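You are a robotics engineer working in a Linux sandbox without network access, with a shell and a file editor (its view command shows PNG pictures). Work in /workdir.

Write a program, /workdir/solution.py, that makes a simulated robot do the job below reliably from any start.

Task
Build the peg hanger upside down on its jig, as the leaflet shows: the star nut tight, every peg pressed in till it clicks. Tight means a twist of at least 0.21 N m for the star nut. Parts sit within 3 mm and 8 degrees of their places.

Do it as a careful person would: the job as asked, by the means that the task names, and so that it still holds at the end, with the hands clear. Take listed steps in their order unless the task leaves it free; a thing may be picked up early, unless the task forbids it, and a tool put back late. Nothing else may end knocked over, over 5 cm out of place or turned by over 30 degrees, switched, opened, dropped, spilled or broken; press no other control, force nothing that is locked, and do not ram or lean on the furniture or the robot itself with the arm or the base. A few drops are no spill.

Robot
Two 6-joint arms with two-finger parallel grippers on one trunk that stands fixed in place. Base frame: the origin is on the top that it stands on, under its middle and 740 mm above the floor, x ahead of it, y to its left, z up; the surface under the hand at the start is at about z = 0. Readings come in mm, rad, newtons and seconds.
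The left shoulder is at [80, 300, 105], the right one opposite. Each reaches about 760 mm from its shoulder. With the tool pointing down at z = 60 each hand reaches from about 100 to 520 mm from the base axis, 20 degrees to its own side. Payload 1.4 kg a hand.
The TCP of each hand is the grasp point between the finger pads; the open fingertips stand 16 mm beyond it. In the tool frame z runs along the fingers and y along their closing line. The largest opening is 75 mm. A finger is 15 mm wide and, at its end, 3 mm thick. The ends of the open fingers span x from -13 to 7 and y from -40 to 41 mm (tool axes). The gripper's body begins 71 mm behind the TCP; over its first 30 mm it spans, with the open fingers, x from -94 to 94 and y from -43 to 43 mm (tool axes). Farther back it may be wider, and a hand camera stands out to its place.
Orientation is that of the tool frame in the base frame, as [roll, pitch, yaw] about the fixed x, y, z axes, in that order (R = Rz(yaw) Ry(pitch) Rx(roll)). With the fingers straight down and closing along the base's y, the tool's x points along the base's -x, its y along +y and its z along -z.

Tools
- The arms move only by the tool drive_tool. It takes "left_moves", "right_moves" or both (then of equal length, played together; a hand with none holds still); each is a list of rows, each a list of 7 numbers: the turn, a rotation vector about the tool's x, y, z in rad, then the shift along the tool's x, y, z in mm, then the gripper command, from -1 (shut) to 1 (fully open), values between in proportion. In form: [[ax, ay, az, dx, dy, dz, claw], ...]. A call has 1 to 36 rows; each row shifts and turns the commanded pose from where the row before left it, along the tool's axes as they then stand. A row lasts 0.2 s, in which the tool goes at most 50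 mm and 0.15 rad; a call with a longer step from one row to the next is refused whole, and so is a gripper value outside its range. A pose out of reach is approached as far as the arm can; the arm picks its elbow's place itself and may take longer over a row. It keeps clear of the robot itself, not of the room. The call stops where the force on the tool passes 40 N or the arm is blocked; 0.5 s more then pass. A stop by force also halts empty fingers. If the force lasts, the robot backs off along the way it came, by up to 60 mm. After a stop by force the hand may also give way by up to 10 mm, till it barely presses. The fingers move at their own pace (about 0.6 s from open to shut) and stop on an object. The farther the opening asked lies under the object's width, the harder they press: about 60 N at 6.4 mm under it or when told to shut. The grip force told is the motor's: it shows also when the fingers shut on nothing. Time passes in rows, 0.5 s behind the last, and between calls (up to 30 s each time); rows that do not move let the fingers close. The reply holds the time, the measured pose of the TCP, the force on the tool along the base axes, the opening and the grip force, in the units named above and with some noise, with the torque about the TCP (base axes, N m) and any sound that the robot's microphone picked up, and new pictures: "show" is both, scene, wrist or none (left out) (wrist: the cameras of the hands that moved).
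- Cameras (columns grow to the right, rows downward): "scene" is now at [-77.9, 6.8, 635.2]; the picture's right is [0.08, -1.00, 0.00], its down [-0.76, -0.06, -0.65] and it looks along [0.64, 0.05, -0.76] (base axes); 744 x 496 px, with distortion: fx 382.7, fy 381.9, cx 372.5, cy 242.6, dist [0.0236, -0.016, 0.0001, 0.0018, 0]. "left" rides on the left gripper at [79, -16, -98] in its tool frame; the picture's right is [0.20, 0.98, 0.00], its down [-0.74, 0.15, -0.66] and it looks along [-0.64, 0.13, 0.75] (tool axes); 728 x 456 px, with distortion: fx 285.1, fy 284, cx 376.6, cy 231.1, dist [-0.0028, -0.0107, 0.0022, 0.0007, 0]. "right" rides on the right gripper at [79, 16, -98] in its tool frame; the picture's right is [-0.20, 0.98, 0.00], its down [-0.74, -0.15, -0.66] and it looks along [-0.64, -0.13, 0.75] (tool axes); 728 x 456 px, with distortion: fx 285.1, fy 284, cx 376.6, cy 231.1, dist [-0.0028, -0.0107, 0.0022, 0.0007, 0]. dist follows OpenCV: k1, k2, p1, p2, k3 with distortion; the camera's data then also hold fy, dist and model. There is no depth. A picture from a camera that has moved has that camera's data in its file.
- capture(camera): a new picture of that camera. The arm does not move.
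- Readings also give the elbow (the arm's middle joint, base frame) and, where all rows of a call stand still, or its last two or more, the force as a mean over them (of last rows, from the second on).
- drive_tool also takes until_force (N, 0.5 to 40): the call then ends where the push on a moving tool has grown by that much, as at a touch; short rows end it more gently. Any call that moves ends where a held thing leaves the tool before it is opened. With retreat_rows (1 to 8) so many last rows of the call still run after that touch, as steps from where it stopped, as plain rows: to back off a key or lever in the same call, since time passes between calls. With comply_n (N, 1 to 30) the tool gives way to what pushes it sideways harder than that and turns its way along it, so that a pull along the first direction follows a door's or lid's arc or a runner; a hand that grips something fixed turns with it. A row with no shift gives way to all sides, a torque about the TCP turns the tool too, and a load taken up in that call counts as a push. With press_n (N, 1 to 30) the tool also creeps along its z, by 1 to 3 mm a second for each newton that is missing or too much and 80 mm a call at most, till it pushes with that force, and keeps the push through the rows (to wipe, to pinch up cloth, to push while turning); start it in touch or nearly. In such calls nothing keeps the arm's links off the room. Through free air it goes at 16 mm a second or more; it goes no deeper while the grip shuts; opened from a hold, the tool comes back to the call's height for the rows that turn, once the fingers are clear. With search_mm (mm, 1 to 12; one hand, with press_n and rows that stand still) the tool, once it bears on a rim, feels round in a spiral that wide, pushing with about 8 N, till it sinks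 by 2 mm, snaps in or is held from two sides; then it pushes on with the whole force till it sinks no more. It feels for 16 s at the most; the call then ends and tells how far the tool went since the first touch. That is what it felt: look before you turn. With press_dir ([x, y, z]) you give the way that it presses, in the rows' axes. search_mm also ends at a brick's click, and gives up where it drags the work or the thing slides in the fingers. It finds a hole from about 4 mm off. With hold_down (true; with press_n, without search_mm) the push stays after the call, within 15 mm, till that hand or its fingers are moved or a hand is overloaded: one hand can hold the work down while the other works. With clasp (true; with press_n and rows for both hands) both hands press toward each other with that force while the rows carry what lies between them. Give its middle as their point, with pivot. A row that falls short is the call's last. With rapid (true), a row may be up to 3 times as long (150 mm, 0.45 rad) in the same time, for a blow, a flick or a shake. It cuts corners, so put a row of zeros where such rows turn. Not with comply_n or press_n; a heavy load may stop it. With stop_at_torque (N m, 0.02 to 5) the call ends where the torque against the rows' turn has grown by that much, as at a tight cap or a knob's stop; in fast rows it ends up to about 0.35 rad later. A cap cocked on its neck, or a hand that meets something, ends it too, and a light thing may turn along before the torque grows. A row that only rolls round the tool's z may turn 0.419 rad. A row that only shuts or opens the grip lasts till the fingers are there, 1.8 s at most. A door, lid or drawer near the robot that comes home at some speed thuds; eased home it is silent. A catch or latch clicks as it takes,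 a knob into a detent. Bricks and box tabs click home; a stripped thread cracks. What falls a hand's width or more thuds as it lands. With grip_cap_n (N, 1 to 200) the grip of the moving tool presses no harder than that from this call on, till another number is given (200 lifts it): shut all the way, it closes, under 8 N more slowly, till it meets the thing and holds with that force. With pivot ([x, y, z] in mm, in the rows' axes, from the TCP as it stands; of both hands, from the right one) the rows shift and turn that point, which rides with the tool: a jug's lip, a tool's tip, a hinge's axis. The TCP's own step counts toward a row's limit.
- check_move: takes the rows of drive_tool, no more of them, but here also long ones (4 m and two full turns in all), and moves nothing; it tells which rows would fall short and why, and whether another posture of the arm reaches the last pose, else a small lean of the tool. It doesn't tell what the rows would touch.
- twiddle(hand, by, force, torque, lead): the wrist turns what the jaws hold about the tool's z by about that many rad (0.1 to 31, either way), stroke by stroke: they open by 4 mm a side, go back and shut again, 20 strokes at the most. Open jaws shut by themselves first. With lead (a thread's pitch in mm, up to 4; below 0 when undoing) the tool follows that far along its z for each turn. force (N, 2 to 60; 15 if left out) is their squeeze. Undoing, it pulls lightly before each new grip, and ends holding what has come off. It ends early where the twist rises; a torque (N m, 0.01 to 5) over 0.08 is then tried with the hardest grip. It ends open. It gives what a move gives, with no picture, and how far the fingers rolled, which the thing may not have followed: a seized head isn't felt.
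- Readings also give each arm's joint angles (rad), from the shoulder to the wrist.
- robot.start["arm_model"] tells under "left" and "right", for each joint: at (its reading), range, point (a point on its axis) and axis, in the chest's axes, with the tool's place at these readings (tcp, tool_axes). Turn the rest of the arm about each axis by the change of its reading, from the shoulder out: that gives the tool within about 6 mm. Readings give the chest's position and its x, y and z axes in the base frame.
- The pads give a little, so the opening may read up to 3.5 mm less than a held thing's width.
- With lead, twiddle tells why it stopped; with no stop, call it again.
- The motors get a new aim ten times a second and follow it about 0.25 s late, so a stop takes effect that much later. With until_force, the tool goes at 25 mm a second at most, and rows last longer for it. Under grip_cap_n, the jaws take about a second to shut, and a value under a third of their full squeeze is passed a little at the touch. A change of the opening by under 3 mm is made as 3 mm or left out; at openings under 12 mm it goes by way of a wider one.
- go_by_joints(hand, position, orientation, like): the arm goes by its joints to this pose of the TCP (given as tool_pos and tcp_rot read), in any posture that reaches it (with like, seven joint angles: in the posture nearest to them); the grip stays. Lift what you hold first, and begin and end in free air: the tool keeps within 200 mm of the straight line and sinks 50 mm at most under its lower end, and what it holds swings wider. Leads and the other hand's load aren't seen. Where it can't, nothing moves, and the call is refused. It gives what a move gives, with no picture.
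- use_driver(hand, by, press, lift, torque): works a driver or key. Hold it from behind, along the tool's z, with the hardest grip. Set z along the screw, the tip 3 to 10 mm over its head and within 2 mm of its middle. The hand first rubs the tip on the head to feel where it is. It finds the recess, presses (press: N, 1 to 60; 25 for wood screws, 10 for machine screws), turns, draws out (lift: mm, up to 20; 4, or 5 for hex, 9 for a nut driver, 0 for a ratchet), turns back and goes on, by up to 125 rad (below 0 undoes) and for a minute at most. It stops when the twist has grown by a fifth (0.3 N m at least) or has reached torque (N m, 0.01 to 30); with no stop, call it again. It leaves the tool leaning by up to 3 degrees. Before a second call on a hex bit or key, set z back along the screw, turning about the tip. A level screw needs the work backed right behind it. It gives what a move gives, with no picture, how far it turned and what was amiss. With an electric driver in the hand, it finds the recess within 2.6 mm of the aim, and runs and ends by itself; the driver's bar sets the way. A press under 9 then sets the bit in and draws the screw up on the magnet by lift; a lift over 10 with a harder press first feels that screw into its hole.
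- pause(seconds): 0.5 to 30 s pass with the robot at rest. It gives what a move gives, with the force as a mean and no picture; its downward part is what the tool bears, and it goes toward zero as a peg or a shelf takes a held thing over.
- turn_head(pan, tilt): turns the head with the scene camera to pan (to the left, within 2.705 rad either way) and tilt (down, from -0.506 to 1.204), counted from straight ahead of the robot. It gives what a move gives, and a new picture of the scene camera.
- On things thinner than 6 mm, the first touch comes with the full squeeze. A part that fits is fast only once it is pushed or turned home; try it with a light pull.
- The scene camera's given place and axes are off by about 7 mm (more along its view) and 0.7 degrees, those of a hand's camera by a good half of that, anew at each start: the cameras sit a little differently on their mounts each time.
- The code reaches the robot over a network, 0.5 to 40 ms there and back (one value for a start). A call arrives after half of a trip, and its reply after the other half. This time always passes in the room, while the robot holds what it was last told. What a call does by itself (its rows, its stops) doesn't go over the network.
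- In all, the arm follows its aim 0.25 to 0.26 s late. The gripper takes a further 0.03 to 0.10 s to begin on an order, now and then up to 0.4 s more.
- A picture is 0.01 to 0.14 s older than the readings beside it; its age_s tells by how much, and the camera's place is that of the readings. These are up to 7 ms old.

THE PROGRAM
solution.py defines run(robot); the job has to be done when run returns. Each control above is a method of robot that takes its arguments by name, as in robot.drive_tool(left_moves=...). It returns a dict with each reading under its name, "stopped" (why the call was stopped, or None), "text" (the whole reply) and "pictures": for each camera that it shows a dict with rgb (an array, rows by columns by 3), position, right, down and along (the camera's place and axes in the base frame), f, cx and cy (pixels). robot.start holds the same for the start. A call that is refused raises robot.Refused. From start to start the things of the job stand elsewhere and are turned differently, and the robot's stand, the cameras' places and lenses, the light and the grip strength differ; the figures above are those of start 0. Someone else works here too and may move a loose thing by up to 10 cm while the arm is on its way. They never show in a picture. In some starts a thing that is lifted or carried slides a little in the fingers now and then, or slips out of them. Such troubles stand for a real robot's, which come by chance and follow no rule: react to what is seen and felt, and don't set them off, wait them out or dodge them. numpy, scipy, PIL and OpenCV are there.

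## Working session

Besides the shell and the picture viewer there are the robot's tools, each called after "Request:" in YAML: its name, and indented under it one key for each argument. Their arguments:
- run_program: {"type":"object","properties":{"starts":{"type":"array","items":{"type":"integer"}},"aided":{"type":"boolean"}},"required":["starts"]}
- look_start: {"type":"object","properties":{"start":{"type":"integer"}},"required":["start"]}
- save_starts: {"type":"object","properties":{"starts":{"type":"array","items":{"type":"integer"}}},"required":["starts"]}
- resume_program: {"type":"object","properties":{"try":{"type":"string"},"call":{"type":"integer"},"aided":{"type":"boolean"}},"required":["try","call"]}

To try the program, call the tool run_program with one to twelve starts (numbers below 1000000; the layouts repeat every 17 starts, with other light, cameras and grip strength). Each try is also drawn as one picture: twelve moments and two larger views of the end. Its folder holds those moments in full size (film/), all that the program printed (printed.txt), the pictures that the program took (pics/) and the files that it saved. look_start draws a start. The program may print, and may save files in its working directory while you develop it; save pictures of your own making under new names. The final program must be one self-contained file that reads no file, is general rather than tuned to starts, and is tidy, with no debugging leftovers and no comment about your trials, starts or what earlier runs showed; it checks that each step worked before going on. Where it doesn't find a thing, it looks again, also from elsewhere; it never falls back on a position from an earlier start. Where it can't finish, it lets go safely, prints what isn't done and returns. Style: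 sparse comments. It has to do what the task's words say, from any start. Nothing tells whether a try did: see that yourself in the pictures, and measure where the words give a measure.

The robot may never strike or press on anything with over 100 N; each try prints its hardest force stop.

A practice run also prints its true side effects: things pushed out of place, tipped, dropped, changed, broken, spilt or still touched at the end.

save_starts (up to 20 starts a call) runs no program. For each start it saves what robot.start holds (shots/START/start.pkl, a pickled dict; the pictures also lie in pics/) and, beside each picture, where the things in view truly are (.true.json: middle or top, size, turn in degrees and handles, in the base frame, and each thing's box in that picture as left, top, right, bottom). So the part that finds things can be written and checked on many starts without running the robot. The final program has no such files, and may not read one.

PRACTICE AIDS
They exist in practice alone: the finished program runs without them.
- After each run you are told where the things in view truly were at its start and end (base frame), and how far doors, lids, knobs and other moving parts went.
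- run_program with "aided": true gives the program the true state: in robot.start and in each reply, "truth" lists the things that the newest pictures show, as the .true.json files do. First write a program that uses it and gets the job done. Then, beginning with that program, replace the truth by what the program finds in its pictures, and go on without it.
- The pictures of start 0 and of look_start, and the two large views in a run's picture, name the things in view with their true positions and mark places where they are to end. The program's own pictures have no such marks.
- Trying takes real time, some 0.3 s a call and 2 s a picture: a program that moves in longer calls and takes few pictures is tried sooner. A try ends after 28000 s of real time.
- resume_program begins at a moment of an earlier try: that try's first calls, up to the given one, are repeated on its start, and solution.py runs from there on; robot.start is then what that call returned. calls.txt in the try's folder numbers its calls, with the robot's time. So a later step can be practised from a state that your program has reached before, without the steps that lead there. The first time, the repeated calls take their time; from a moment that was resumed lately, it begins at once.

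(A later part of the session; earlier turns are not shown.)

Request:
run_program:
  starts: [68,69,70,71,72,73,74,75,77,78]
  aided: true

```text
start 68: the program ran to its end; ended at 1086 s after 925 calls; force stops 0; side effects: none; picture: runs/028_start68/film.png
truly, at the start (base frame, mm): hanger arm middle [262.0, 235.0, 9.0], turned 8.0 degrees; hanger arm middle [332.0, 318.0, 9.0], turned 25.0 degrees; hanger arm middle [323.0, 397.0, 9.0], turned -178.0 degrees; hanger arm middle [254.0, 465.0, 9.0], turned -10.0 degrees; lock disc middle [459.0, 315.0, 9.0], turned -89.0 degrees; large yellow peg middle [167.0, -239.0, 43.0], turned -92.0 degrees; small red peg middle [169.0, -187.0, 34.0], turned -92.0 degrees; large yellow peg middle [221.0, -189.0, 43.0], turned -92.0 degrees; small red peg middle [165.0, -290.0, 34.0], turned -92.0 degrees; large yellow peg middle [273.0, -191.0, 43.0], turned -92.0 degrees; small red peg middle [219.0, -241.0, 34.0], turned -92.0 degrees; large yellow peg middle [269.0, -295.0, 43.0], turned -92.0 degrees; small red peg middle [271.0, -243.0, 34.0], turned -92.0 degrees; star nut middle [405.0, -138.0, 17.0], turned -66.0 degrees; green peg middle [217.0, -293.0, 39.0], turned -92.0 degrees; peg stand middle [219.0, -241.0, 8.0], turned -92.0 degrees
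truly, at the end (base frame, mm): hanger arm middle [258.0, -12.0, 102.0], turned -135.0 degrees; hanger arm middle [383.0, 113.0, 102.0], turned 46.0 degrees; hanger arm middle [259.0, 114.0, 102.0], turned 135.0 degrees; hanger arm middle [383.0, -13.0, 102.0], turned -45.0 degrees; lock disc middle [321.0, 50.0, 116.0], turned -150.0 degrees; large yellow peg middle [258.0, 114.0, 139.0], turned -45.0 degrees; small red peg middle [216.0, 158.0, 131.0], turned -46.0 degrees; large yellow peg middle [383.0, -14.0, 139.0], turned -45.0 degrees; small red peg middle [426.0, 157.0, 131.0], turned 45.0 degrees; large yellow peg middle [384.0, 113.0, 139.0], turned -135.0 degrees; small red peg middle [103.0, -107.0, 7.0], turned -178.0 degrees; large yellow peg middle [257.0, -13.0, 139.0], turned -135.0 degrees; small red peg middle [426.0, -56.0, 131.0], turned -45.0 degrees; star nut middle [321.0, 50.0, 141.0], turned -136.0 degrees; green peg middle [217.0, -292.0, 39.0], turned -93.0 degrees; peg stand middle [219.0, -241.0, 8.0], turned -93.0 degrees
ns/028_start68 {'yellow': (1, 0.35), 'red': (2, 1.0), 'green': (0, 0.35)}
dropped yellow 0.35 [ 319.0 -149.0  130.0]
Trying again: the yellow peg slipped out of the right hand
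Trying again: the right arm was stopped on its way
Trying again: out of the left arm's reach
Trying again: the right arm was stopped on its way
dropped red 1.0 [223.0 -58.0 180.0]
Trying again: the red peg slipped out of the right hand
Not done: red peg, green peg, setting the hanger square on its jig
Traceback (most recent call last):
  File "solution.py", line 2471, in run
    experiment(robot)
    ~~~~~~~~~~^^^^^^^
  File "solution.py", line 2503, in experiment
    whole(Job(robot))
    ~~~~~^^^^^^^^^^^^
  File "solution.py", line 2478, in whole
    job.build()
    ~~~~~~~~~^^
  File "solution.py", line 2342, in build
    self.advance()
    ~~~~~~~~~~~~^^
  File "solution.py", line 2379, in g
    r = f(self, *a, **k)
  File "solution.py", line 2323, in advance
    self.fetch(step)
    ~~~~~~~~~~^^^^^^
  File "solution.py", line 2098, in fetch
    return self.make_way(part, self.onward_keys(part))
           ~~~~~~~~~~~~~^^^^^^^^^^^^^^^^^^^^^^^^^^^^^^
  File "solution.py", line 2378, in g
    if before: before(self, *a, **k)
               ~~~~~~^^^^^^^^^^^^^^^
  File "solution.py", line 2418, in <lambda>
    _wrap(Job, _n, before=lambda s, part, *a, _n=_n: say(_n.upper(), _where(part), 'fell' * part.fell), after=lambda s, r, part, *a, _n=_n: say(_n, 'ends', r, _where(part)))
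                                                                                   ~~~~~~~^~~~~~~~~~~
TypeError: can't multiply sequence by non-int of type 'numpy.bool'

start 69: the program ran to its end; ended at 1288 s after 1512 calls; force stops 0; side effects: none; picture: runs/028_start69/film.png
truly, at the start (base frame, mm): hanger arm middle [280.0, 257.0, 9.0], turned -30.0 degrees; hanger arm middle [345.0, 337.0, 9.0], turned 10.0 degrees; hanger arm middle [333.0, 390.0, 9.0], turned 175.0 degrees; hanger arm middle [392.0, 463.0, 9.0], turned -14.0 degrees; lock disc middle [567.0, 253.0, 9.0], turned -100.0 degrees; large yellow peg middle [229.0, -221.0, 43.0], turned -102.0 degrees; small red peg middle [240.0, -170.0, 34.0], turned -102.0 degrees; large yellow peg middle [290.0, -181.0, 43.0], turned -102.0 degrees; small red peg middle [218.0, -272.0, 34.0], turned -102.0 degrees; large yellow peg middle [341.0, -192.0, 43.0], turned -102.0 degrees; small red peg middle [280.0, -232.0, 34.0], turned -102.0 degrees; large yellow peg middle [320.0, -293.0, 43.0], turned -102.0 degrees; small red peg middle [331.0, -243.0, 34.0], turned -102.0 degrees; star nut middle [413.0, -256.0, 17.0], turned -87.0 degrees; green peg middle [269.0, -283.0, 39.0], turned -102.0 degrees; peg stand middle [280.0, -232.0, 8.0], turned -102.0 degrees
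truly, at the end (base frame, mm): hanger arm middle [326.0, 127.0, 99.0], turned -89.0 degrees; hanger arm middle [258.0, 113.0, 102.0], turned 135.0 degrees; hanger arm middle [257.0, -13.0, 102.0], turned -136.0 degrees; hanger arm middle [384.0, -13.0, 102.0], turned -44.0 degrees; lock disc middle [567.0, 253.0, 9.0], turned -100.0 degrees; large yellow peg middle [229.0, -221.0, 43.0], turned -102.0 degrees; small red peg middle [240.0, -170.0, 34.0], turned -102.0 degrees; large yellow peg middle [290.0, -181.0, 43.0], turned -102.0 degrees; small red peg middle [218.0, -272.0, 34.0], turned -102.0 degrees; large yellow peg middle [341.0, -192.0, 43.0], turned -102.0 degrees; small red peg middle [280.0, -232.0, 34.0], turned -102.0 degrees; large yellow peg middle [320.0, -293.0, 43.0], turned -102.0 degrees; small red peg middle [331.0, -243.0, 34.0], turned -102.0 degrees; star nut middle [413.0, -256.0, 17.0], turned -87.0 degrees; green peg middle [269.0, -283.0, 39.0], turned -102.0 degrees; peg stand middle [280.0, -232.0, 8.0], turned -102.0 degrees
ns/028_start69 {'bar': (0, 0.7), 'disc': (0, 0.7), 'nut': (0, 0.7)}
dropped bar 0.7 [302.0  74.0 192.0]
Trying again: the hanger arm slipped out of the left hand
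Trying again: the hanger arm does not go down on its seat
Trying again: the hanger arm does not go down on its seat
Trying again: the hanger arm does not go down on its seat
Trying again: the hanger arm does not go down on its seat
Trying again: the hanger arm does not go down on its seat
Trying again: the hanger arm does not go down on its seat
Trying again: the hanger arm does not go down on its seat
Trying again: the hanger arm does not go down on its seat
Trying again: the hanger arm does not go down on its seat
Trying again: no hand can get at the hanger arm
Trying again: no hand can get at the hanger arm
Trying again: no hand can get at the hanger arm
Trying again: no hand can get at the hanger arm
Trying again: no hand can get at the hanger arm
Trying again: no hand can get at the hanger arm
Trying again: no hand can get at the hanger arm
Trying again: no hand can get at the hanger arm
Trying again: no hand can get at the hanger arm
Trying again: no hand can get at the hanger arm
Trying again: no hand can get at the hanger arm
Not done: hanger arm, lock disc, star nut

start 70: the program ran to its end; ended at 737 s after 576 calls; force stops 0; side effects: none; picture: runs/028_start70/film.png
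truly, at the start (base frame, mm): hanger arm middle [422.0, 352.0, 9.0], turned 6.0 degrees; hanger arm middle [261.0, 424.0, 9.0], turned -1.0 degrees; hanger arm middle [223.0, 468.0, 9.0], turned -178.0 degrees; hanger arm middle [307.0, 577.0, 9.0], turned 27.0 degrees; lock disc middle [475.0, 436.0, 9.0], turned -106.0 degrees; large yellow peg middle [163.0, -115.0, 43.0], turned -111.0 degrees; small red peg middle [182.0, -67.0, 34.0], turned -111.0 degrees; large yellow peg middle [230.0, -85.0, 43.0], turned -111.0 degrees; small red peg middle [144.0, -164.0, 34.0], turned -111.0 degrees; large yellow peg middle [279.0, -104.0, 43.0], turned -111.0 degrees; small red peg middle [212.0, -134.0, 34.0], turned -111.0 degrees; large yellow peg middle [241.0, -201.0, 43.0], turned -111.0 degrees; small red peg middle [260.0, -152.0, 34.0], turned -111.0 degrees; star nut middle [492.0, -132.0, 17.0], turned -81.0 degrees; green peg middle [193.0, -182.0, 39.0], turned -111.0 degrees; hanger hub middle [320.0, 150.0, 72.0], turned -45.0 degrees
truly, at the end (base frame, mm): hanger arm middle [384.0, 87.0, 102.0], turned -45.0 degrees; hanger arm middle [258.0, 87.0, 102.0], turned -134.0 degrees; hanger arm middle [258.0, 213.0, 102.0], turned 135.0 degrees; hanger arm middle [384.0, 213.0, 102.0], turned 45.0 degrees; lock disc middle [321.0, 150.0, 116.0], turned -137.0 degrees; large yellow peg middle [258.0, 85.0, 139.0], turned -134.0 degrees; small red peg middle [181.0, -66.0, 34.0], turned -111.0 degrees; large yellow peg middle [229.0, -84.0, 43.0], turned -111.0 degrees; small red peg middle [144.0, -163.0, 34.0], turned -111.0 degrees; large yellow peg middle [240.0, -114.0, 23.0], turned -18.0 degrees; small red peg middle [211.0, -132.0, 34.0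], turned -113.0 degrees; large yellow peg middle [384.0, 87.0, 139.0], turned -45.0 degrees; small red peg middle [260.0, -152.0, 34.0], turned -111.0 degrees; star nut middle [321.0, 150.0, 141.0], turned -76.0 degrees; green peg middle [192.0, -182.0, 39.0], turned -111.0 degrees; hanger hub middle [321.0, 150.0, 72.0], turned -45.0 degrees
ns/028_start70 {'yellow': (2, 0.35), 'red': (1, 0.7), 'green': (0, 0.35)}
Trying again: the star nut is not where it was
dropped yellow 0.35 [282.0 -56.0 229.0]
Trying again: the yellow peg slipped out of the left hand
Trying again: no hand can get at the yellow peg
Trying again: no hand can get at the yellow peg
Trying again: no hand can get at the yellow peg
Trying again: no hand can get at the yellow peg
Trying again: no hand can get at the yellow peg
Trying again: no hand can get at the yellow peg
Trying again: no hand can get at the yellow peg
Trying again: no hand can get at the yellow peg
Trying again: no hand can get at the yellow peg
Not done: yellow peg, yellow peg, red peg, red peg, red peg, red peg, green peg, setting the hanger square on its jig

start 71: the program ran to its end; ended at 384 s after 289 calls; force stops 0; side effects: none; picture: runs/028_start71/film.png
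truly, at the start (base frame, mm): hanger arm middle [319.0, -109.0, 9.0], turned 2.0 degrees; hanger arm middle [334.0, 24.0, 9.0], turned -1.0 degrees; hanger arm middle [334.0, 79.0, 9.0], turned 178.0 degrees; hanger arm middle [308.0, 180.0, 9.0], turned 0.0 degrees; lock disc middle [460.0, -62.0, 9.0], turned -110.0 degrees; large yellow peg middle [253.0, -540.0, 43.0], turned -80.0 degrees; small red peg middle [243.0, -489.0, 34.0], turned -80.0 degrees; large yellow peg middle [295.0, -479.0, 43.0], turned -80.0 degrees; small red peg middle [262.0, -591.0, 34.0], turned -80.0 degrees; large yellow peg middle [346.0, -470.0, 43.0], turned -80.0 degrees; small red peg middle [304.0, -530.0, 34.0], turned -80.0 degrees; large yellow peg middle [364.0, -572.0, 43.0], turned -80.0 degrees; small red peg middle [355.0, -521.0, 34.0], turned -80.0 degrees; star nut middle [491.0, -453.0, 17.0], turned -107.0 degrees; green peg middle [313.0, -582.0, 39.0], turned -80.0 degrees; peg stand middle [304.0, -530.0, 8.0], turned -80.0 degrees
truly, at the end (base frame, mm): hanger arm middle [258.0, -188.0, 102.0], turned 135.0 degrees; hanger arm middle [383.0, -188.0, 102.0], turned 45.0 degrees; hanger arm middle [257.0, -313.0, 102.0], turned -136.0 degrees; hanger arm middle [382.0, -314.0, 102.0], turned -46.0 degrees; lock disc middle [321.0, -251.0, 116.0], turned -94.0 degrees; large yellow peg middle [253.0, -540.0, 43.0], turned -80.0 degrees; small red peg middle [243.0, -489.0, 34.0], turned -80.0 degrees; large yellow peg middle [295.0, -479.0, 43.0], turned -80.0 degrees; small red peg middle [262.0, -591.0, 34.0], turned -80.0 degrees; large yellow peg middle [346.0, -470.0, 43.0], turned -80.0 degrees; small red peg middle [304.0, -530.0, 34.0], turned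 -80.0 degrees; large yellow peg middle [364.0, -572.0, 43.0], turned -80.0 degrees; small red peg middle [355.0, -521.0, 34.0], turned -80.0 degrees; star nut middle [593.0, -548.0, 16.0], turned -47.0 degrees; green peg middle [313.0, -582.0, 39.0], turned -80.0 degrees; hanger hub middle [320.0, -251.0, 72.0], turned -45.0 degrees
ns/028_start71 {'bar': (3, 0.35), 'disc': (0, 0.35), 'nut': (0, 0.7)}
dropped bar 0.35 [ 305.0 -105.0  163.0]
Trying again: the hanger arm slipped out of the right hand
dropped disc 0.35 [461.0 -57.0 192.0]
Trying again: the lock disc slipped out of the right hand
dropped nut 0.7 [ 399.0 -298.0  204.0]
Trying again: the star nut slipped out of the right hand
Trying again: no hand can get at the star nut
Trying again: no hand can get at the star nut
Trying again: no hand can get at the star nut
Trying again: no hand can get at the star nut
Trying again: no hand can get at the star nut
Trying again: no hand can get at the star nut
Trying again: no hand can get at the star nut
Trying again: no hand can get at the star nut
Trying again: no hand can get at the star nut
Not done: star nut

start 72: the program ran to its end; ended at 858 s after 709 calls; force stops 0; side effects: none; picture: runs/028_start72/film.png
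truly, at the start (base frame, mm): hanger arm middle [276.0, 231.0, 9.0], turned -4.0 degrees; hanger arm middle [271.0, 300.0, 9.0], turned 26.0 degrees; hanger arm middle [311.0, 391.0, 9.0], turned -170.0 degrees; hanger arm middle [303.0, 484.0, 9.0], turned 23.0 degrees; lock disc middle [466.0, 240.0, 9.0], turned -64.0 degrees; large yellow peg middle [169.0, -272.0, 43.0], turned -72.0 degrees; small red peg middle [153.0, -222.0, 34.0], turned -72.0 degrees; large yellow peg middle [203.0, -207.0, 43.0], turned -72.0 degrees; small red peg middle [185.0, -321.0, 34.0], turned -72.0 degrees; large yellow peg middle [253.0, -191.0, 43.0], turned -72.0 degrees; small red peg middle [219.0, -256.0, 34.0], turned -72.0 degrees; large yellow peg middle [284.0, -290.0, 43.0], turned -72.0 degrees; small red peg middle [268.0, -240.0, 34.0], turned -72.0 degrees; star nut middle [418.0, -255.0, 17.0], turned -73.0 degrees; green peg middle [234.0, -306.0, 39.0], turned -72.0 degrees; peg stand middle [219.0, -256.0, 8.0], turned -72.0 degrees
truly, at the end (base frame, mm): hanger arm middle [259.0, -14.0, 102.0], turned -134.0 degrees; hanger arm middle [384.0, -12.0, 102.0], turned -44.0 degrees; hanger arm middle [257.0, 112.0, 102.0], turned 136.0 degrees; hanger arm middle [384.0, 113.0, 102.0], turned 45.0 degrees; lock disc middle [321.0, 51.0, 116.0], turned -99.0 degrees; large yellow peg middle [385.0, 113.0, 139.0], turned 44.0 degrees; small red peg middle [154.0, -220.0, 34.0], turned -73.0 degrees; large yellow peg middle [385.0, -13.0, 139.0], turned -44.0 degrees; small red peg middle [184.0, -320.0, 34.0], turned -73.0 degrees; large yellow peg middle [259.0, -14.0, 139.0], turned -133.0 degrees; small red peg middle [218.0, -255.0, 34.0], turned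 -73.0 degrees; large yellow peg middle [236.0, 394.0, 7.0], turned -89.0 degrees; small red peg middle [268.0, -240.0, 34.0], turned -73.0 degrees; star nut middle [321.0, 50.0, 141.0], turned -14.0 degrees; green peg middle [234.0, -305.0, 39.0], turned -73.0 degrees; peg stand middle [218.0, -255.0, 8.0], turned -73.0 degrees
ns/028_start72 {'yellow': (3, 1.0), 'red': (2, 0.0), 'green': (0, 0.35)}
Trying again: the hanger arm is not where it was
Trying again: the star nut is not where it was
dropped yellow 1.0 [266.0 100.0 183.0]
Trying again: the yellow peg slipped out of the right hand
Not done: yellow peg, red peg, red peg, red peg, red peg, green peg, setting the hanger square on its jig
Traceback (most recent call last):
  File "solution.py", line 2471, in run
    experiment(robot)
    ~~~~~~~~~~^^^^^^^
  File "solution.py", line 2503, in experiment
    whole(Job(robot))
    ~~~~~^^^^^^^^^^^^
  File "solution.py", line 2478, in whole
    job.build()
    ~~~~~~~~~^^
  File "solution.py", line 2342, in build
    self.advance()
    ~~~~~~~~~~~~^^
  File "solution.py", line 2379, in g
    r = f(self, *a, **k)
  File "solution.py", line 2323, in advance
    self.fetch(step)
    ~~~~~~~~~~^^^^^^
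  File "solution.py", line 2098, in fetch
    return self.make_way(part, self.onward_keys(part))
           ~~~~~~~~~~~~~^^^^^^^^^^^^^^^^^^^^^^^^^^^^^^
  File "solution.py", line 2378, in g
    if before: before(self, *a, **k)
               ~~~~~~^^^^^^^^^^^^^^^
  File "solution.py", line 2418, in <lambda>
    _wrap(Job, _n, before=lambda s, part, *a, _n=_n: say(_n.upper(), _where(part), 'fell' * part.fell), after=lambda s, r, part, *a, _n=_n: say(_n, 'ends', r, _where(part)))
                                                                                   ~~~~~~~^~~~~~~~~~~
TypeError: can't multiply sequence by non-int of type 'numpy.bool'

start 73: the program ran to its end; ended at 1421 s after 825 calls; force stops 0; side effects: none; picture: runs/028_start73/film.png
truly, at the start (base frame, mm): hanger arm middle [208.0, 150.0, 9.0], turned 3.0 degrees; hanger arm middle [216.0, 213.0, 9.0], turned -3.0 degrees; hanger arm middle [319.0, 277.0, 9.0], turned 174.0 degrees; hanger arm middle [338.0, 383.0, 9.0], turned 0.0 degrees; lock disc middle [454.0, 196.0, 9.0], turned -90.0 degrees; large yellow peg middle [250.0, -336.0, 43.0], turned -72.0 degrees; small red peg middle [234.0, -286.0, 34.0], turned -72.0 degrees; large yellow peg middle [284.0, -271.0, 43.0], turned -72.0 degrees; small red peg middle [265.0, -385.0, 34.0], turned -72.0 degrees; large yellow peg middle [333.0, -255.0, 43.0], turned -72.0 degrees; small red peg middle [299.0, -320.0, 34.0], turned -72.0 degrees; large yellow peg middle [365.0, -354.0, 43.0], turned -72.0 degrees; small red peg middle [349.0, -305.0, 34.0], turned -72.0 degrees; star nut middle [459.0, -256.0, 17.0], turned -108.0 degrees; green peg middle [315.0, -370.0, 39.0], turned -72.0 degrees; peg stand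 middle [299.0, -320.0, 8.0], turned -72.0 degrees
truly, at the end (base frame, mm): hanger arm middle [382.0, 14.0, 102.0], turned 45.0 degrees; hanger arm middle [256.0, -114.0, 102.0], turned -135.0 degrees; hanger arm middle [256.0, 13.0, 102.0], turned 135.0 degrees; hanger arm middle [383.0, -113.0, 102.0], turned -45.0 degrees; lock disc middle [352.0, -23.0, 116.0], turned -116.0 degrees; large yellow peg middle [250.0, -336.0, 43.0], turned -72.0 degrees; small red peg middle [234.0, -286.0, 34.0], turned -72.0 degrees; large yellow peg middle [284.0, -271.0, 43.0], turned -72.0 degrees; small red peg middle [265.0, -385.0, 34.0], turned -72.0 degrees; large yellow peg middle [333.0, -255.0, 43.0], turned -72.0 degrees; small red peg middle [299.0, -320.0, 34.0], turned -72.0 degrees; large yellow peg middle [365.0, -354.0, 43.0], turned -72.0 degrees; small red peg middle [349.0, -305.0, 34.0], turned -72.0 degrees; star nut middle [459.0, -256.0, 17.0], turned -108.0 degrees; green peg middle [315.0, -370.0, 39.0], turned -72.0 degrees; peg stand middle [299.0, -320.0, 8.0], turned -72.0 degrees
ns/028_start73 {'bar': (3, 0.35), 'disc': (0, 1.0), 'nut': (0, 0.35)}
Trying again: the left arm was stopped on its way
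Trying again: the left arm was stopped on its way
dropped bar 0.35 [245.0 219.0 202.0]
Trying again: the hanger arm slipped out of the left hand
dropped disc 1.0 [321.0 -52.0 198.0]
Trying again: the lock disc slipped out of the left hand
Trying again: the lock disc is not to be found
Trying again: the lock disc is not to be found
Trying again: the lock disc is not to be found
Trying again: the lock disc is not to be found
Trying again: the lock disc is not to be found
Trying again: the lock disc is not to be found
Trying again: the lock disc is not to be found
Trying again: the lock disc is not to be found
Trying again: the lock disc is not to be found
Not done: lock disc, star nut

start 74: the program ran to its end; ended at 818 s after 679 calls; force stops 1, the hardest at 40 N; side effects: none; picture: runs/028_start74/film.png
truly, at the start (base frame, mm): hanger arm middle [281.0, 243.0, 9.0], turned -3.0 degrees; hanger arm middle [240.0, 293.0, 9.0], turned -9.0 degrees; hanger arm middle [273.0, 380.0, 9.0], turned 170.0 degrees; hanger arm middle [229.0, 466.0, 9.0], turned -17.0 degrees; lock disc middle [466.0, 314.0, 9.0], turned -110.0 degrees; large yellow peg middle [245.0, -226.0, 43.0], turned -55.0 degrees; small red peg middle [215.0, -184.0, 34.0], turned -55.0 degrees; large yellow peg middle [258.0, -154.0, 43.0], turned -55.0 degrees; small red peg middle [275.0, -269.0, 34.0], turned -55.0 degrees; large yellow peg middle [300.0, -124.0, 43.0], turned -55.0 degrees; small red peg middle [288.0, -196.0, 34.0], turned -55.0 degrees; large yellow peg middle [360.0, -209.0, 43.0], turned -55.0 degrees; small red peg middle [330.0, -166.0, 34.0], turned -55.0 degrees; star nut middle [532.0, -146.0, 17.0], turned -79.0 degrees; green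 peg middle [318.0, -239.0, 39.0], turned -55.0 degrees; peg stand middle [288.0, -196.0, 8.0], turned -55.0 degrees
truly, at the end (base frame, mm): hanger arm middle [384.0, 112.0, 102.0], turned 44.0 degrees; hanger arm middle [256.0, -12.0, 102.0], turned -135.0 degrees; hanger arm middle [259.0, 115.0, 102.0], turned 133.0 degrees; hanger arm middle [381.0, -14.0, 102.0], turned -46.0 degrees; lock disc middle [320.0, 51.0, 116.0], turned 172.0 degrees; large yellow peg middle [257.0, -12.0, 139.0], turned 44.0 degrees; small red peg middle [215.0, -184.0, 34.0], turned -55.0 degrees; large yellow peg middle [259.0, 116.0, 139.0], turned -45.0 degrees; small red peg middle [275.0, -269.0, 34.0], turned -55.0 degrees; large yellow peg middle [296.0, 114.0, 108.0], turned 43.0 degrees; small red peg middle [287.0, -196.0, 34.0], turned -55.0 degrees; large yellow peg middle [382.0, -14.0, 139.0], turned -46.0 degrees; small red peg middle [330.0, -166.0, 34.0], turned -55.0 degrees; star nut middle [320.0, 50.0, 141.0], turned -75.0 degrees; green peg middle [317.0, -239.0, 39.0], turned -55.0 degrees; peg stand middle [288.0, -196.0, 8.0], turned -55.0 degrees
ns/028_start74 {'yellow': (0, 1.0), 'red': (1, 0.7), 'green': (0, 1.0)}
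Trying again: the lock disc is not where it was
dropped yellow 1.0 [266.0 114.0 187.0]
Trying again: the yellow peg slipped out of the right hand
Trying again: out of the left arm's reach
Trying again: no hand can get at the yellow peg
Trying again: no hand can get at the yellow peg
Trying again: no hand can get at the yellow peg
Trying again: no hand can get at the yellow peg
Trying again: no hand can get at the yellow peg
Trying again: no hand can get at the yellow peg
Trying again: no hand can get at the yellow peg
Trying again: no hand can get at the yellow peg
Trying again: no hand can get at the yellow peg
Trying again: no hand can get at the yellow peg
Trying again: no hand can get at the yellow peg
Not done: yellow peg, red peg, red peg, red peg, red peg, green peg, setting the hanger square on its jig

start 75: the program ran to its end; ended at 336 s after 297 calls; force stops 0; side effects: none; picture: runs/028_start75/film.png
truly, at the start (base frame, mm): hanger arm middle [216.0, 136.0, 9.0], turned -3.0 degrees; hanger arm middle [248.0, 187.0, 9.0], turned -9.0 degrees; hanger arm middle [364.0, 300.0, 9.0], turned -177.0 degrees; hanger arm middle [356.0, 367.0, 9.0], turned 13.0 degrees; lock disc middle [469.0, 203.0, 9.0], turned -119.0 degrees; large yellow peg middle [267.0, -288.0, 43.0], turned -111.0 degrees; small red peg middle [286.0, -240.0, 34.0], turned -111.0 degrees; large yellow peg middle [335.0, -259.0, 43.0], turned -111.0 degrees; small red peg middle [248.0, -337.0, 34.0], turned -111.0 degrees; large yellow peg middle [383.0, -277.0, 43.0], turned -111.0 degrees; small red peg middle [316.0, -307.0, 34.0], turned -111.0 degrees; large yellow peg middle [345.0, -374.0, 43.0], turned -111.0 degrees; small red peg middle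 [364.0, -326.0, 34.0], turned -111.0 degrees; star nut middle [498.0, -335.0, 17.0], turned -64.0 degrees; green peg middle [297.0, -356.0, 39.0], turned -111.0 degrees; peg stand middle [316.0, -307.0, 8.0], turned -111.0 degrees
truly, at the end (base frame, mm): hanger arm middle [384.0, 13.0, 102.0], turned 46.0 degrees; hanger arm middle [258.0, -113.0, 102.0], turned -135.0 degrees; hanger arm middle [258.0, 13.0, 102.0], turned 134.0 degrees; hanger arm middle [384.0, -113.0, 102.0], turned -45.0 degrees; lock disc middle [322.0, -50.0, 116.0], turned -176.0 degrees; large yellow peg middle [267.0, -288.0, 43.0], turned -111.0 degrees; small red peg middle [286.0, -240.0, 34.0], turned -111.0 degrees; large yellow peg middle [335.0, -259.0, 43.0], turned -111.0 degrees; small red peg middle [248.0, -337.0, 34.0], turned -111.0 degrees; large yellow peg middle [383.0, -277.0, 43.0], turned -111.0 degrees; small red peg middle [316.0, -307.0, 34.0], turned -111.0 degrees; large yellow peg middle [345.0, -374.0, 43.0], turned -111.0 degrees; small red peg middle [364.0, -326.0, 34.0], turned -111.0 degrees; star nut middle [321.0, -50.0, 149.0], turned -15.0 degrees; green peg middle [297.0, -356.0, 39.0], turned -111.0 degrees; peg stand middle [316.0, -307.0, 8.0], turned -111.0 degrees
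ns/028_start75 {'bar': (2, 0.0), 'disc': (0, 0.0), 'nut': (0, 0.0)}
dropped bar 0.0 [394.0 298.0  61.0]
Trying again: the hanger arm slipped out of the left hand
dropped disc 0.0 [472.0 200.0  66.0]
Trying again: the lock disc slipped out of the left hand
dropped nut 0.0 [ 492.0 -341.0   59.0]
Trying again: the star nut slipped out of the right hand
The peg hanger is built.

start 77: the program ran to its end; ended at 216 s after 170 calls; force stops 0; side effects: none; picture: runs/028_start77/film.png
truly, at the start (base frame, mm): hanger arm middle [322.0, 336.0, 9.0], turned -12.0 degrees; hanger arm middle [352.0, 430.0, 9.0], turned -15.0 degrees; hanger arm middle [253.0, 484.0, 9.0], turned 177.0 degrees; hanger arm middle [302.0, 554.0, 9.0], turned -8.0 degrees; lock disc middle [501.0, 410.0, 9.0], turned -89.0 degrees; large yellow peg middle [179.0, -103.0, 43.0], turned -123.0 degrees; small red peg middle [207.0, -59.0, 34.0], turned -123.0 degrees; large yellow peg middle [251.0, -88.0, 43.0], turned -123.0 degrees; small red peg middle [151.0, -147.0, 34.0], turned -123.0 degrees; large yellow peg middle [295.0, -116.0, 43.0], turned -123.0 degrees; small red peg middle [223.0, -131.0, 34.0], turned -123.0 degrees; large yellow peg middle [238.0, -203.0, 43.0], turned -123.0 degrees; small red peg middle [266.0, -160.0, 34.0], turned -123.0 degrees; star nut middle [445.0, -40.0, 17.0], turned -128.0 degrees; green peg middle [195.0, -175.0, 39.0], turned -123.0 degrees; peg stand middle [223.0, -131.0, 8.0], turned -123.0 degrees
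truly, at the end (base frame, mm): hanger arm middle [384.0, 213.0, 102.0], turned 45.0 degrees; hanger arm middle [395.0, 109.0, 99.0], turned -42.0 degrees; hanger arm middle [259.0, 214.0, 102.0], turned 134.0 degrees; hanger arm middle [256.0, 88.0, 102.0], turned -135.0 degrees; lock disc middle [501.0, 410.0, 9.0], turned -89.0 degrees; large yellow peg middle [179.0, -103.0, 43.0], turned -123.0 degrees; small red peg middle [207.0, -59.0, 34.0], turned -123.0 degrees; large yellow peg middle [251.0, -88.0, 43.0], turned -123.0 degrees; small red peg middle [151.0, -147.0, 34.0], turned -123.0 degrees; large yellow peg middle [295.0, -116.0, 43.0], turned -123.0 degrees; small red peg middle [223.0, -131.0, 34.0], turned -123.0 degrees; large yellow peg middle [238.0, -203.0, 43.0], turned -123.0 degrees; small red peg middle [266.0, -160.0, 34.0], turned -123.0 degrees; star nut middle [445.0, -40.0, 17.0], turned -128.0 degrees; green peg middle [195.0, -175.0, 39.0], turned -123.0 degrees; hanger hub middle [320.0, 150.0, 72.0], turned -45.0 degrees
ns/028_start77 {'bar': (0, 1.0), 'disc': (0, 0.7), 'nut': (0, 0.7)}
dropped bar 1.0 [362.0 113.0 149.0]
Trying again: the hanger arm slipped out of the left hand
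Trying again: no hand can get at the hanger arm
Trying again: no hand can get at the hanger arm
Trying again: no hand can get at the hanger arm
Trying again: no hand can get at the hanger arm
Trying again: no hand can get at the hanger arm
Trying again: no hand can get at the hanger arm
Trying again: no hand can get at the hanger arm
Trying again: no hand can get at the hanger arm
Trying again: no hand can get at the hanger arm
Trying again: no hand can get at the hanger arm
Trying again: no hand can get at the hanger arm
Not done: hanger arm, lock disc, star nut

start 78: the program ran to its end; ended at 1148 s after 1046 calls; force stops 0; side effects: none; picture: runs/028_start78/film.png
truly, at the start (base frame, mm): hanger arm middle [290.0, 259.0, 9.0], turned 4.0 degrees; hanger arm middle [289.0, 316.0, 9.0], turned -10.0 degrees; hanger arm middle [310.0, 393.0, 9.0], turned 174.0 degrees; hanger arm middle [374.0, 459.0, 9.0], turned 15.0 degrees; lock disc middle [484.0, 345.0, 9.0], turned -86.0 degrees; large yellow peg middle [196.0, -252.0, 43.0], turned -112.0 degrees; small red peg middle [215.0, -204.0, 34.0], turned -112.0 degrees; large yellow peg middle [264.0, -223.0, 43.0], turned -112.0 degrees; small red peg middle [177.0, -300.0, 34.0], turned -112.0 degrees; large yellow peg middle [312.0, -242.0, 43.0], turned -112.0 degrees; small red peg middle [245.0, -271.0, 34.0], turned -112.0 degrees; large yellow peg middle [274.0, -339.0, 43.0], turned -112.0 degrees; small red peg middle [293.0, -290.0, 34.0], turned -112.0 degrees; star nut middle [442.0, -178.0, 17.0], turned -112.0 degrees; green peg middle [226.0, -319.0, 39.0], turned -112.0 degrees; peg stand middle [245.0, -271.0, 8.0], turned -112.0 degrees
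truly, at the end (base frame, mm): hanger arm middle [385.0, 112.0, 102.0], turned 45.0 degrees; hanger arm middle [256.0, -12.0, 102.0], turned -136.0 degrees; hanger arm middle [258.0, 114.0, 102.0], turned 135.0 degrees; hanger arm middle [382.0, -13.0, 102.0], turned -45.0 degrees; lock disc middle [321.0, 50.0, 116.0], turned -115.0 degrees; large yellow peg middle [383.0, -14.0, 139.0], turned -44.0 degrees; small red peg middle [215.0, 158.0, 130.0], turned -45.0 degrees; large yellow peg middle [386.0, 113.0, 139.0], turned -135.0 degrees; small red peg middle [118.0, -103.0, 7.0], turned -178.0 degrees; large yellow peg middle [257.0, 115.0, 139.0], turned -45.0 degrees; small red peg middle [213.0, -54.0, 130.0], turned -135.0 degrees; large yellow peg middle [256.0, -12.0, 139.0], turned -134.0 degrees; small red peg middle [426.0, -57.0, 130.0], turned -45.0 degrees; star nut middle [320.0, 50.0, 141.0], turned -120.0 degrees; green peg middle [226.0, -319.0, 39.0], turned -111.0 degrees; peg stand middle [246.0, -271.0, 8.0], turned -111.0 degrees
ns/028_start78 {'yellow': (2, 0.35), 'red': (0, 1.0), 'green': (0, 0.0)}
dropped yellow 0.35 [ 270.0 -208.0  222.0]
Trying again: the yellow peg slipped out of the right hand
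Trying again: out of the right arm's reach
Trying again: the yellow peg does not go into the stand
dropped red 1.0 [212.0 -62.0 180.0]
Trying again: the red peg slipped out of the right hand
Not done: red peg, green peg, setting the hanger square on its jig
Traceback (most recent call last):
  File "solution.py", line 2471, in run
    experiment(robot)
    ~~~~~~~~~~^^^^^^^
  File "solution.py", line 2503, in experiment
    whole(Job(robot))
    ~~~~~^^^^^^^^^^^^
  File "solution.py", line 2478, in whole
    job.build()
    ~~~~~~~~~^^
  File "solution.py", line 2342, in build
    self.advance()
    ~~~~~~~~~~~~^^
  File "solution.py", line 2379, in g
    r = f(self, *a, **k)
  File "solution.py", line 2323, in advance
    self.fetch(step)
    ~~~~~~~~~~^^^^^^
  File "solution.py", line 2098, in fetch
    return self.make_way(part, self.onward_keys(part))
           ~~~~~~~~~~~~~^^^^^^^^^^^^^^^^^^^^^^^^^^^^^^
  File "solution.py", line 2378, in g
    if before: before(self, *a, **k)
               ~~~~~~^^^^^^^^^^^^^^^
  File "solution.py", line 2418, in <lambda>
    _wrap(Job, _n, before=lambda s, part, *a, _n=_n: say(_n.upper(), _where(part), 'fell' * part.fell), after=lambda s, r, part, *a, _n=_n: say(_n, 'ends', r, _where(part)))
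                                                                                   ~~~~~~~^~~~~~~~~~~
TypeError: can't multiply sequence by non-int of type 'numpy.bool'
```

```bash
cd /workdir && ls && cat build.sh && wc -l src/*.py dev/*.py && cat dev/trace.py && cat dev/full.py && cat dev/drop.py
```

```text
build.sh
dev
pics
runs
shots
solution.py
src
start0
#!/bin/bash
# build.sh [experiment.py]
cd /workdir
if [ -n "$1" ]; then cat src/*.py dev/trace.py "$1" > solution.py; else cat src/*.py > solution.py; fi
python -c "compile(open('/workdir/solution.py').read(),'s','exec')"
   172 src/a_geom.py
   233 src/b_shapes.py
   323 src/c_vision.py
   308 src/d_arm.py
   225 src/e_plan.py
   360 src/f_eyes.py
   330 src/g_job.py
   415 src/h_main.py
    45 dev/base0.py
    45 dev/bundle.py
    13 dev/crop.py
    13 dev/drift.py
    23 dev/drop.py
    16 dev/e1.py
    21 dev/e2.py
    15 dev/e3.py
    29 dev/e4.py
    18 dev/e5.py
    28 dev/e6.py
    13 dev/e7.py
    21 dev/e8.py
    18 dev/e9.py
     2 dev/full.py
    62 dev/kin.py
    34 dev/kin0.py
    36 dev/lay.py
    27 dev/lint.py
    65 dev/mock.py
    67 dev/models.py
    15 dev/mont.py
    13 dev/p1.py
    16 dev/p2.py
    25 dev/p3.py
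    71 dev/pegfit.py
    14 dev/pegt.py
    17 dev/selfc.py
    12 dev/show.py
    18 dev/surv.py
   114 dev/trace.py
    18 dev/util.py
     8 dev/views.py
    43 dev/vu.py
  3361 total


# ======== development harness (not part of the final program) ========
import pickle, time, os, traceback
np.set_printoptions(suppress=True, linewidth=200, precision=1, floatmode='fixed')
LOG = open('trace.txt', 'w'); LOOKS = []; CALLS = []; T0 = time.time(); NCALL = [0]
def say(*a):
    print(f'[{NCALL[0]}]', *a, file=LOG, flush=True)
def _wrap(cls, name, before=None, after=None):
    f = getattr(cls, name)
    def g(self, *a, **k):
        if before: before(self, *a, **k)
        r = f(self, *a, **k)
        if after: after(self, r, *a, **k)
        return r
    setattr(cls, name, g)
_call = Link.call
def _traced(self, tool, **kw):
    r = _call(self, tool, **kw); NCALL[0] += 1
    CALLS.append((tool, kw, {k: v for k, v in r.items() if k != 'pictures'}))
    r.pop('truth', None)
    extra = [l for l in r['text'].split('\n') if l and not re.match(r'(left|right)_|t:|chest|head|(left|right) joints', l)]
    if (extra and tool not in ('capture', 'turn_head')) or r['stopped']: say('   ', tool, r['stopped'], extra)
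    return r
Link.call = _traced
def _after_look(self, r, arm, *a, **k):
    view, bodies = r
    say(f'look#{len(LOOKS)}', arm.hand[0], 'cam', offset(view.expected, view.T) * [1, 1, 1, 57, 57, 57],
        ' '.join(f"{t.kind[:2]}{'*' if b.held else ''}:{b.support:.2f}/{b.seen:.0f}" for t, b in bodies.items() if b.seen > 8))
    if arm.held in bodies:
        b = bodies[arm.held]; M = arm.mount
        A, B = M @ b.expected, M @ b.T
        say('      hold moved (tool axes)', B[:3, 3] - A[:3, 3], rotvec(B[:3, :3] @ A[:3, :3].T) * 57, 'part at', (inv(self.hub) @ arm.T @ arm.hold)[:3, 3], rotvec((inv(self.hub) @ arm.T @ arm.hold)[:3, :3]) * 57.3)
    LOOKS.append(dict(n=NCALL[0], hand=arm.hand, rgb=view.rgb.astype(np.uint8), K=view.K, dist=view.dist, T=view.T, expected=view.expected, spread=view.spread, hidden=np.packbits(view.hidden),
        bodies=[(t.kind, t.state, b.T, b.expected, b.slack, b.held, b.support, b.seen) for t, b in bodies.items()], mount=arm.mount, gap=arm.gap, hub=self.hub))
_wrap(Bench, 'look', after=_after_look)
def _after_settle(self, r, goal, tol, point=(0, 0, 0), *a, **k):
    say('   settle', r, 'miss', apply(self.T, point) - apply(goal, point), 'lag', (self.aim - self.reading) * 1000)
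_wrap(Arm, 'settle', after=_after_settle)
def _after_track(self, r, goal, *a, **k):
    say('      track miss', apart(goal, self.T) * [1, 1, 1, 57, 57, 57], 'lead', apart(forward(self.hand, self.wanted), forward(self.hand, self.aim))[:3], 'F', np.array(r[self.hand + '_force']))
_wrap(Arm, 'track', after=_after_track)
_wrap(Arm, 'shut', after=lambda s, r, *a, **k: say('   . shut', s.gap, r[s.hand + '_grasp_force']))
def _cal(s, r, arm):
    k = Calibration.FIRST[arm.hand]; x = s.calibration.x
    say('calibrated', arm.hand, x[k:k + 6] * 57.3, x[k + 18:k + 24] * [1, 1, 1, 57, 57, 57], 'hub', s.hub[:2, 3], round(yaw_of(s.hub) * 57.3, 1))
_wrap(Bench, 'calibrate', after=_cal)
def _where(t): return f'{t.kind}{t.T[:3, 3].round().astype(int).tolist()}{yaw_of(t.T) * 57.3:.0f}' + (f'/tilt{tilt_of(t.T) * 57.3:.0f}' if tilt_of(t.T) > .05 else '')
_wrap(Bench, 'survey', after=lambda s, r: say('survey', *[_where(t) + '?' * (t.state == 'lost') for t in s.things]))
_wrap(Job, 'pick', before=lambda s, arm, part, g: say('PICK', arm.hand, _where(part), 'lean', round(g.lean * 57.3), 'w', g.width, 'at', g.T[:3, 3], 'heading', round(yaw_of(pose(R=g.T[:3, :3] @ FLIP)) * 57.3), f'real {time.time() - T0:.0f}'))
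for _n in ('seek', 'make_way', 'drag', 'straighten'):
    _wrap(Job, _n, before=lambda s, part, *a, _n=_n: say(_n.upper(), _where(part), 'fell' * part.fell), after=lambda s, r, part, *a, _n=_n: say(_n, 'ends', r, _where(part)))
_wrap(Job, 'inspect', after=lambda s, r, part: say('   . inspect', r, _where(part)))
_wrap(Job, 'follow_stand', after=lambda s, r, v: say('follow_stand', r, _where(s.all('stand')[0])))
_wrap(Job, 'put_down', before=lambda s, arm, T: say('PUT DOWN', T[:3, 3], round(yaw_of(T) * 57.3), round(tilt_of(T) * 57.3)))
_wrap(Job, 'feel_in', after=lambda s, r, arm, T: say('   feel_in left', round(r, 1)))
_wrap(Spanner, 'stroke', after=lambda s, r, push: say('   . stroke', r, 'h', round(s.height, 1), 'twist', s.twist(s.job.link.reply), 'push', push))
_wrap(Spanner, '__init__', after=lambda s, r, job: say('SPANNER', s.arm.hand, round(s.lean * 57.3), round(s.first * 57.3), round(s.last * 57.3), 'h', round(s.height, 1)))
_wrap(Spanner, 'screw', after=lambda s, r, h: assembly(s.job, f'screwed {r} {s.height:.1f}'))
_wrap(Job, 'square', before=lambda s, arm: assembly(s, f'to square {s.askew() * 57.3:.2f}'), after=lambda s, r, arm: assembly(s, f'squared {s.askew() * 57.3:.2f}'))
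_wrap(Job, 'look_over', after=lambda s, r: assembly(s, f'looked over {s.askew() * 57.3:.2f}'))
_init = Trouble.__init__
def _trouble(self, *a): say('TROUBLE', *a); _init(self, *a)
Trouble.__init__ = _trouble
def _pack(job, v):
    if isinstance(v, Thing): return {'$thing': job.things.index(v)}
    if isinstance(v, Arm): return {'$arm': job.arms.index(v)}
    if isinstance(v, (list, tuple)): return type(v)(_pack(job, x) for x in v)
    return v
def _unpack(job, v):
    if isinstance(v, dict) and '$thing' in v: return job.things[v['$thing']]
    if isinstance(v, dict) and '$arm' in v: return job.arms[v['$arm']]
    if isinstance(v, (list, tuple)): return type(v)(_unpack(job, x) for x in v)
    return v
def checkpoint(job, name):
    P = lambda o, *but: {k: _pack(job, v) for k, v in vars(o).items() if k not in but}
    state = dict(things=[P(t, 'shape') for t in job.things], cal=vars(job.calibration), arms=[P(a, 'link', 'calibration') for a in job.arms], n=NCALL[0],
        rest=P(job, 'things', 'arms', 'link', 'calibration'), reply={k: v for k, v in job.link.reply.items() if k != 'pictures'})
    pickle.dump(state, open(f'cp_{NCALL[0]:04d}_{name}.pkl', 'wb'))
def restore(robot, path, pause=True):
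    state = pickle.load(open('/workdir/runs/' + path, 'rb'))
    class Fake: start = {**state['reply'], 'pictures': pickle.load(open('/workdir/shots/0/start.pkl', 'rb'))['pictures']}
    job = Job(Fake); job.link.robot = robot
    job.things = [Thing(d['kind'], d['T']) for d in state['things']]
    for o, d in [*zip(job.things, state['things']), *zip(job.arms, state['arms']), (job, state['rest'])]:
        vars(o).update({k: _unpack(job, v) for k, v in d.items()})
    vars(job.calibration).update(state['cal'])
    NCALL[0] = state['n']
    return job
def _before_advance(job):
    holder = any(a.held for a in job.arms)
    checkpoint(job, job.left_to_do()[0] + '_held' * holder)
_wrap(Job, 'advance', before=_before_advance)
def assembly(job, label=''):
    J = job.jig
    say('   ASSEMBLY', label, ' '.join(f"{t.kind[:2]}{(inv(J) @ t.T)[:3, 3] if t.kind not in PEG_HEIGHT else ''}{wrap(yaw_of(inv(J) @ t.T), np.pi / 2 if t.kind != 'nut' else np.pi / 3) * 57.3:.1f}" for t in job.things if t.state == 'placed'))
_wrap(Job, 'confirm', after=lambda s, r, arm, part, seat: say('   seated', part.kind, offset(seat, part.T) * [1, 1, 1, 57, 57, 57]))
_wrap(Job, 'finish', after=lambda s, r: (assembly(s, 'end'), checkpoint(s, 'end')) if s.things else None)
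def _tipoff(job, arm, T): return apply(arm.T, tip_of(arm)) - (T[:3, 3] + UP * (ENTRY[arm.held.kind] if arm.held.kind not in PEG_HEIGHT else 0))
_wrap(Job, 'dab', after=lambda s, r, arm, T: say('   . dab off', _tipoff(s, arm, T).round(2).tolist(), 'F', np.array(s.link.reply[arm.hand + '_force'])))
_wrap(Job, 'touch_beside', after=lambda s, r, arm, place, aside: say('   . rim off', _tipoff(s, arm, place()).round(2).tolist()))
_wrap(Job, 'press', after=lambda s, r, arm, T, most: say('   PRESS', r, 'height', round(s.height(arm, T), 1)))
def run(robot):
    try:
        experiment(robot)
    except Exception:
        say(traceback.format_exc()); print(traceback.format_exc()[-1200:])
    finally:
        pickle.dump(LOOKS, open('looks.pkl', 'wb')); pickle.dump(CALLS, open('calls.pkl', 'wb')); say(f'real {time.time() - T0:.0f}')
def whole(job):
    try:
        job.build()
    finally:
        job.finish()
def experiment(robot):
    whole(Job(robot))
START = int((re.findall(r'start(\d+)', os.getcwd()) or [0])[-1])
_dice = np.random.default_rng(START)
PEGS_ONLY = START % 2 == 0
DROPS = {k: (int(_dice.integers(COUNT[k])), float(_dice.choice([0, .35, .7, 1]))) for k in (('yellow', 'red', 'green') if PEGS_ONLY else ('bar', 'disc', 'nut'))}
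def _drop(job, arm, place, entry):
    kind = arm.held.kind
    if kind in DROPS and len(job.all(kind, 'placed')) == DROPS[kind][0]:
        f = DROPS.pop(kind)[1]
        near = inverse(arm.hand, job.tool_for(arm, place(), entry + 9))
        path, step = route(arm, arm.lifted(near, forward(arm.hand, near)[2, 3] + 25), job.obstacles(arm))
        aims = arm.rows_to(map(arm.as_read, path), step); k = int(f * len(aims))
        rows = ([arm.aim] + aims)[:k + 1]
        if rows[:-2]: arm.play(rows[:-2])
        held, arm.held, arm.claw = arm.held, None, (arm.gap + 10) / 37.5 - 1
        arm.play(rows[-2:]); arm.claw = -1.; arm.play([arm.aim] * 3); arm.held = held
        say('DROPPED', kind, f, arm.T[:3, 3]); print('dropped', kind, f, arm.T[:3, 3].round())
        arm.play([arm.aim])
_wrap(Job, 'bring_over', before=_drop)
_left = Job.left_to_do
if not PEGS_ONLY: Job.left_to_do = lambda s: [x for x in _left(s) if x in ('bar', 'disc', 'nut')]
def experiment(robot):
    print(os.getcwd()[-14:], DROPS)
    whole(Job(robot))
```

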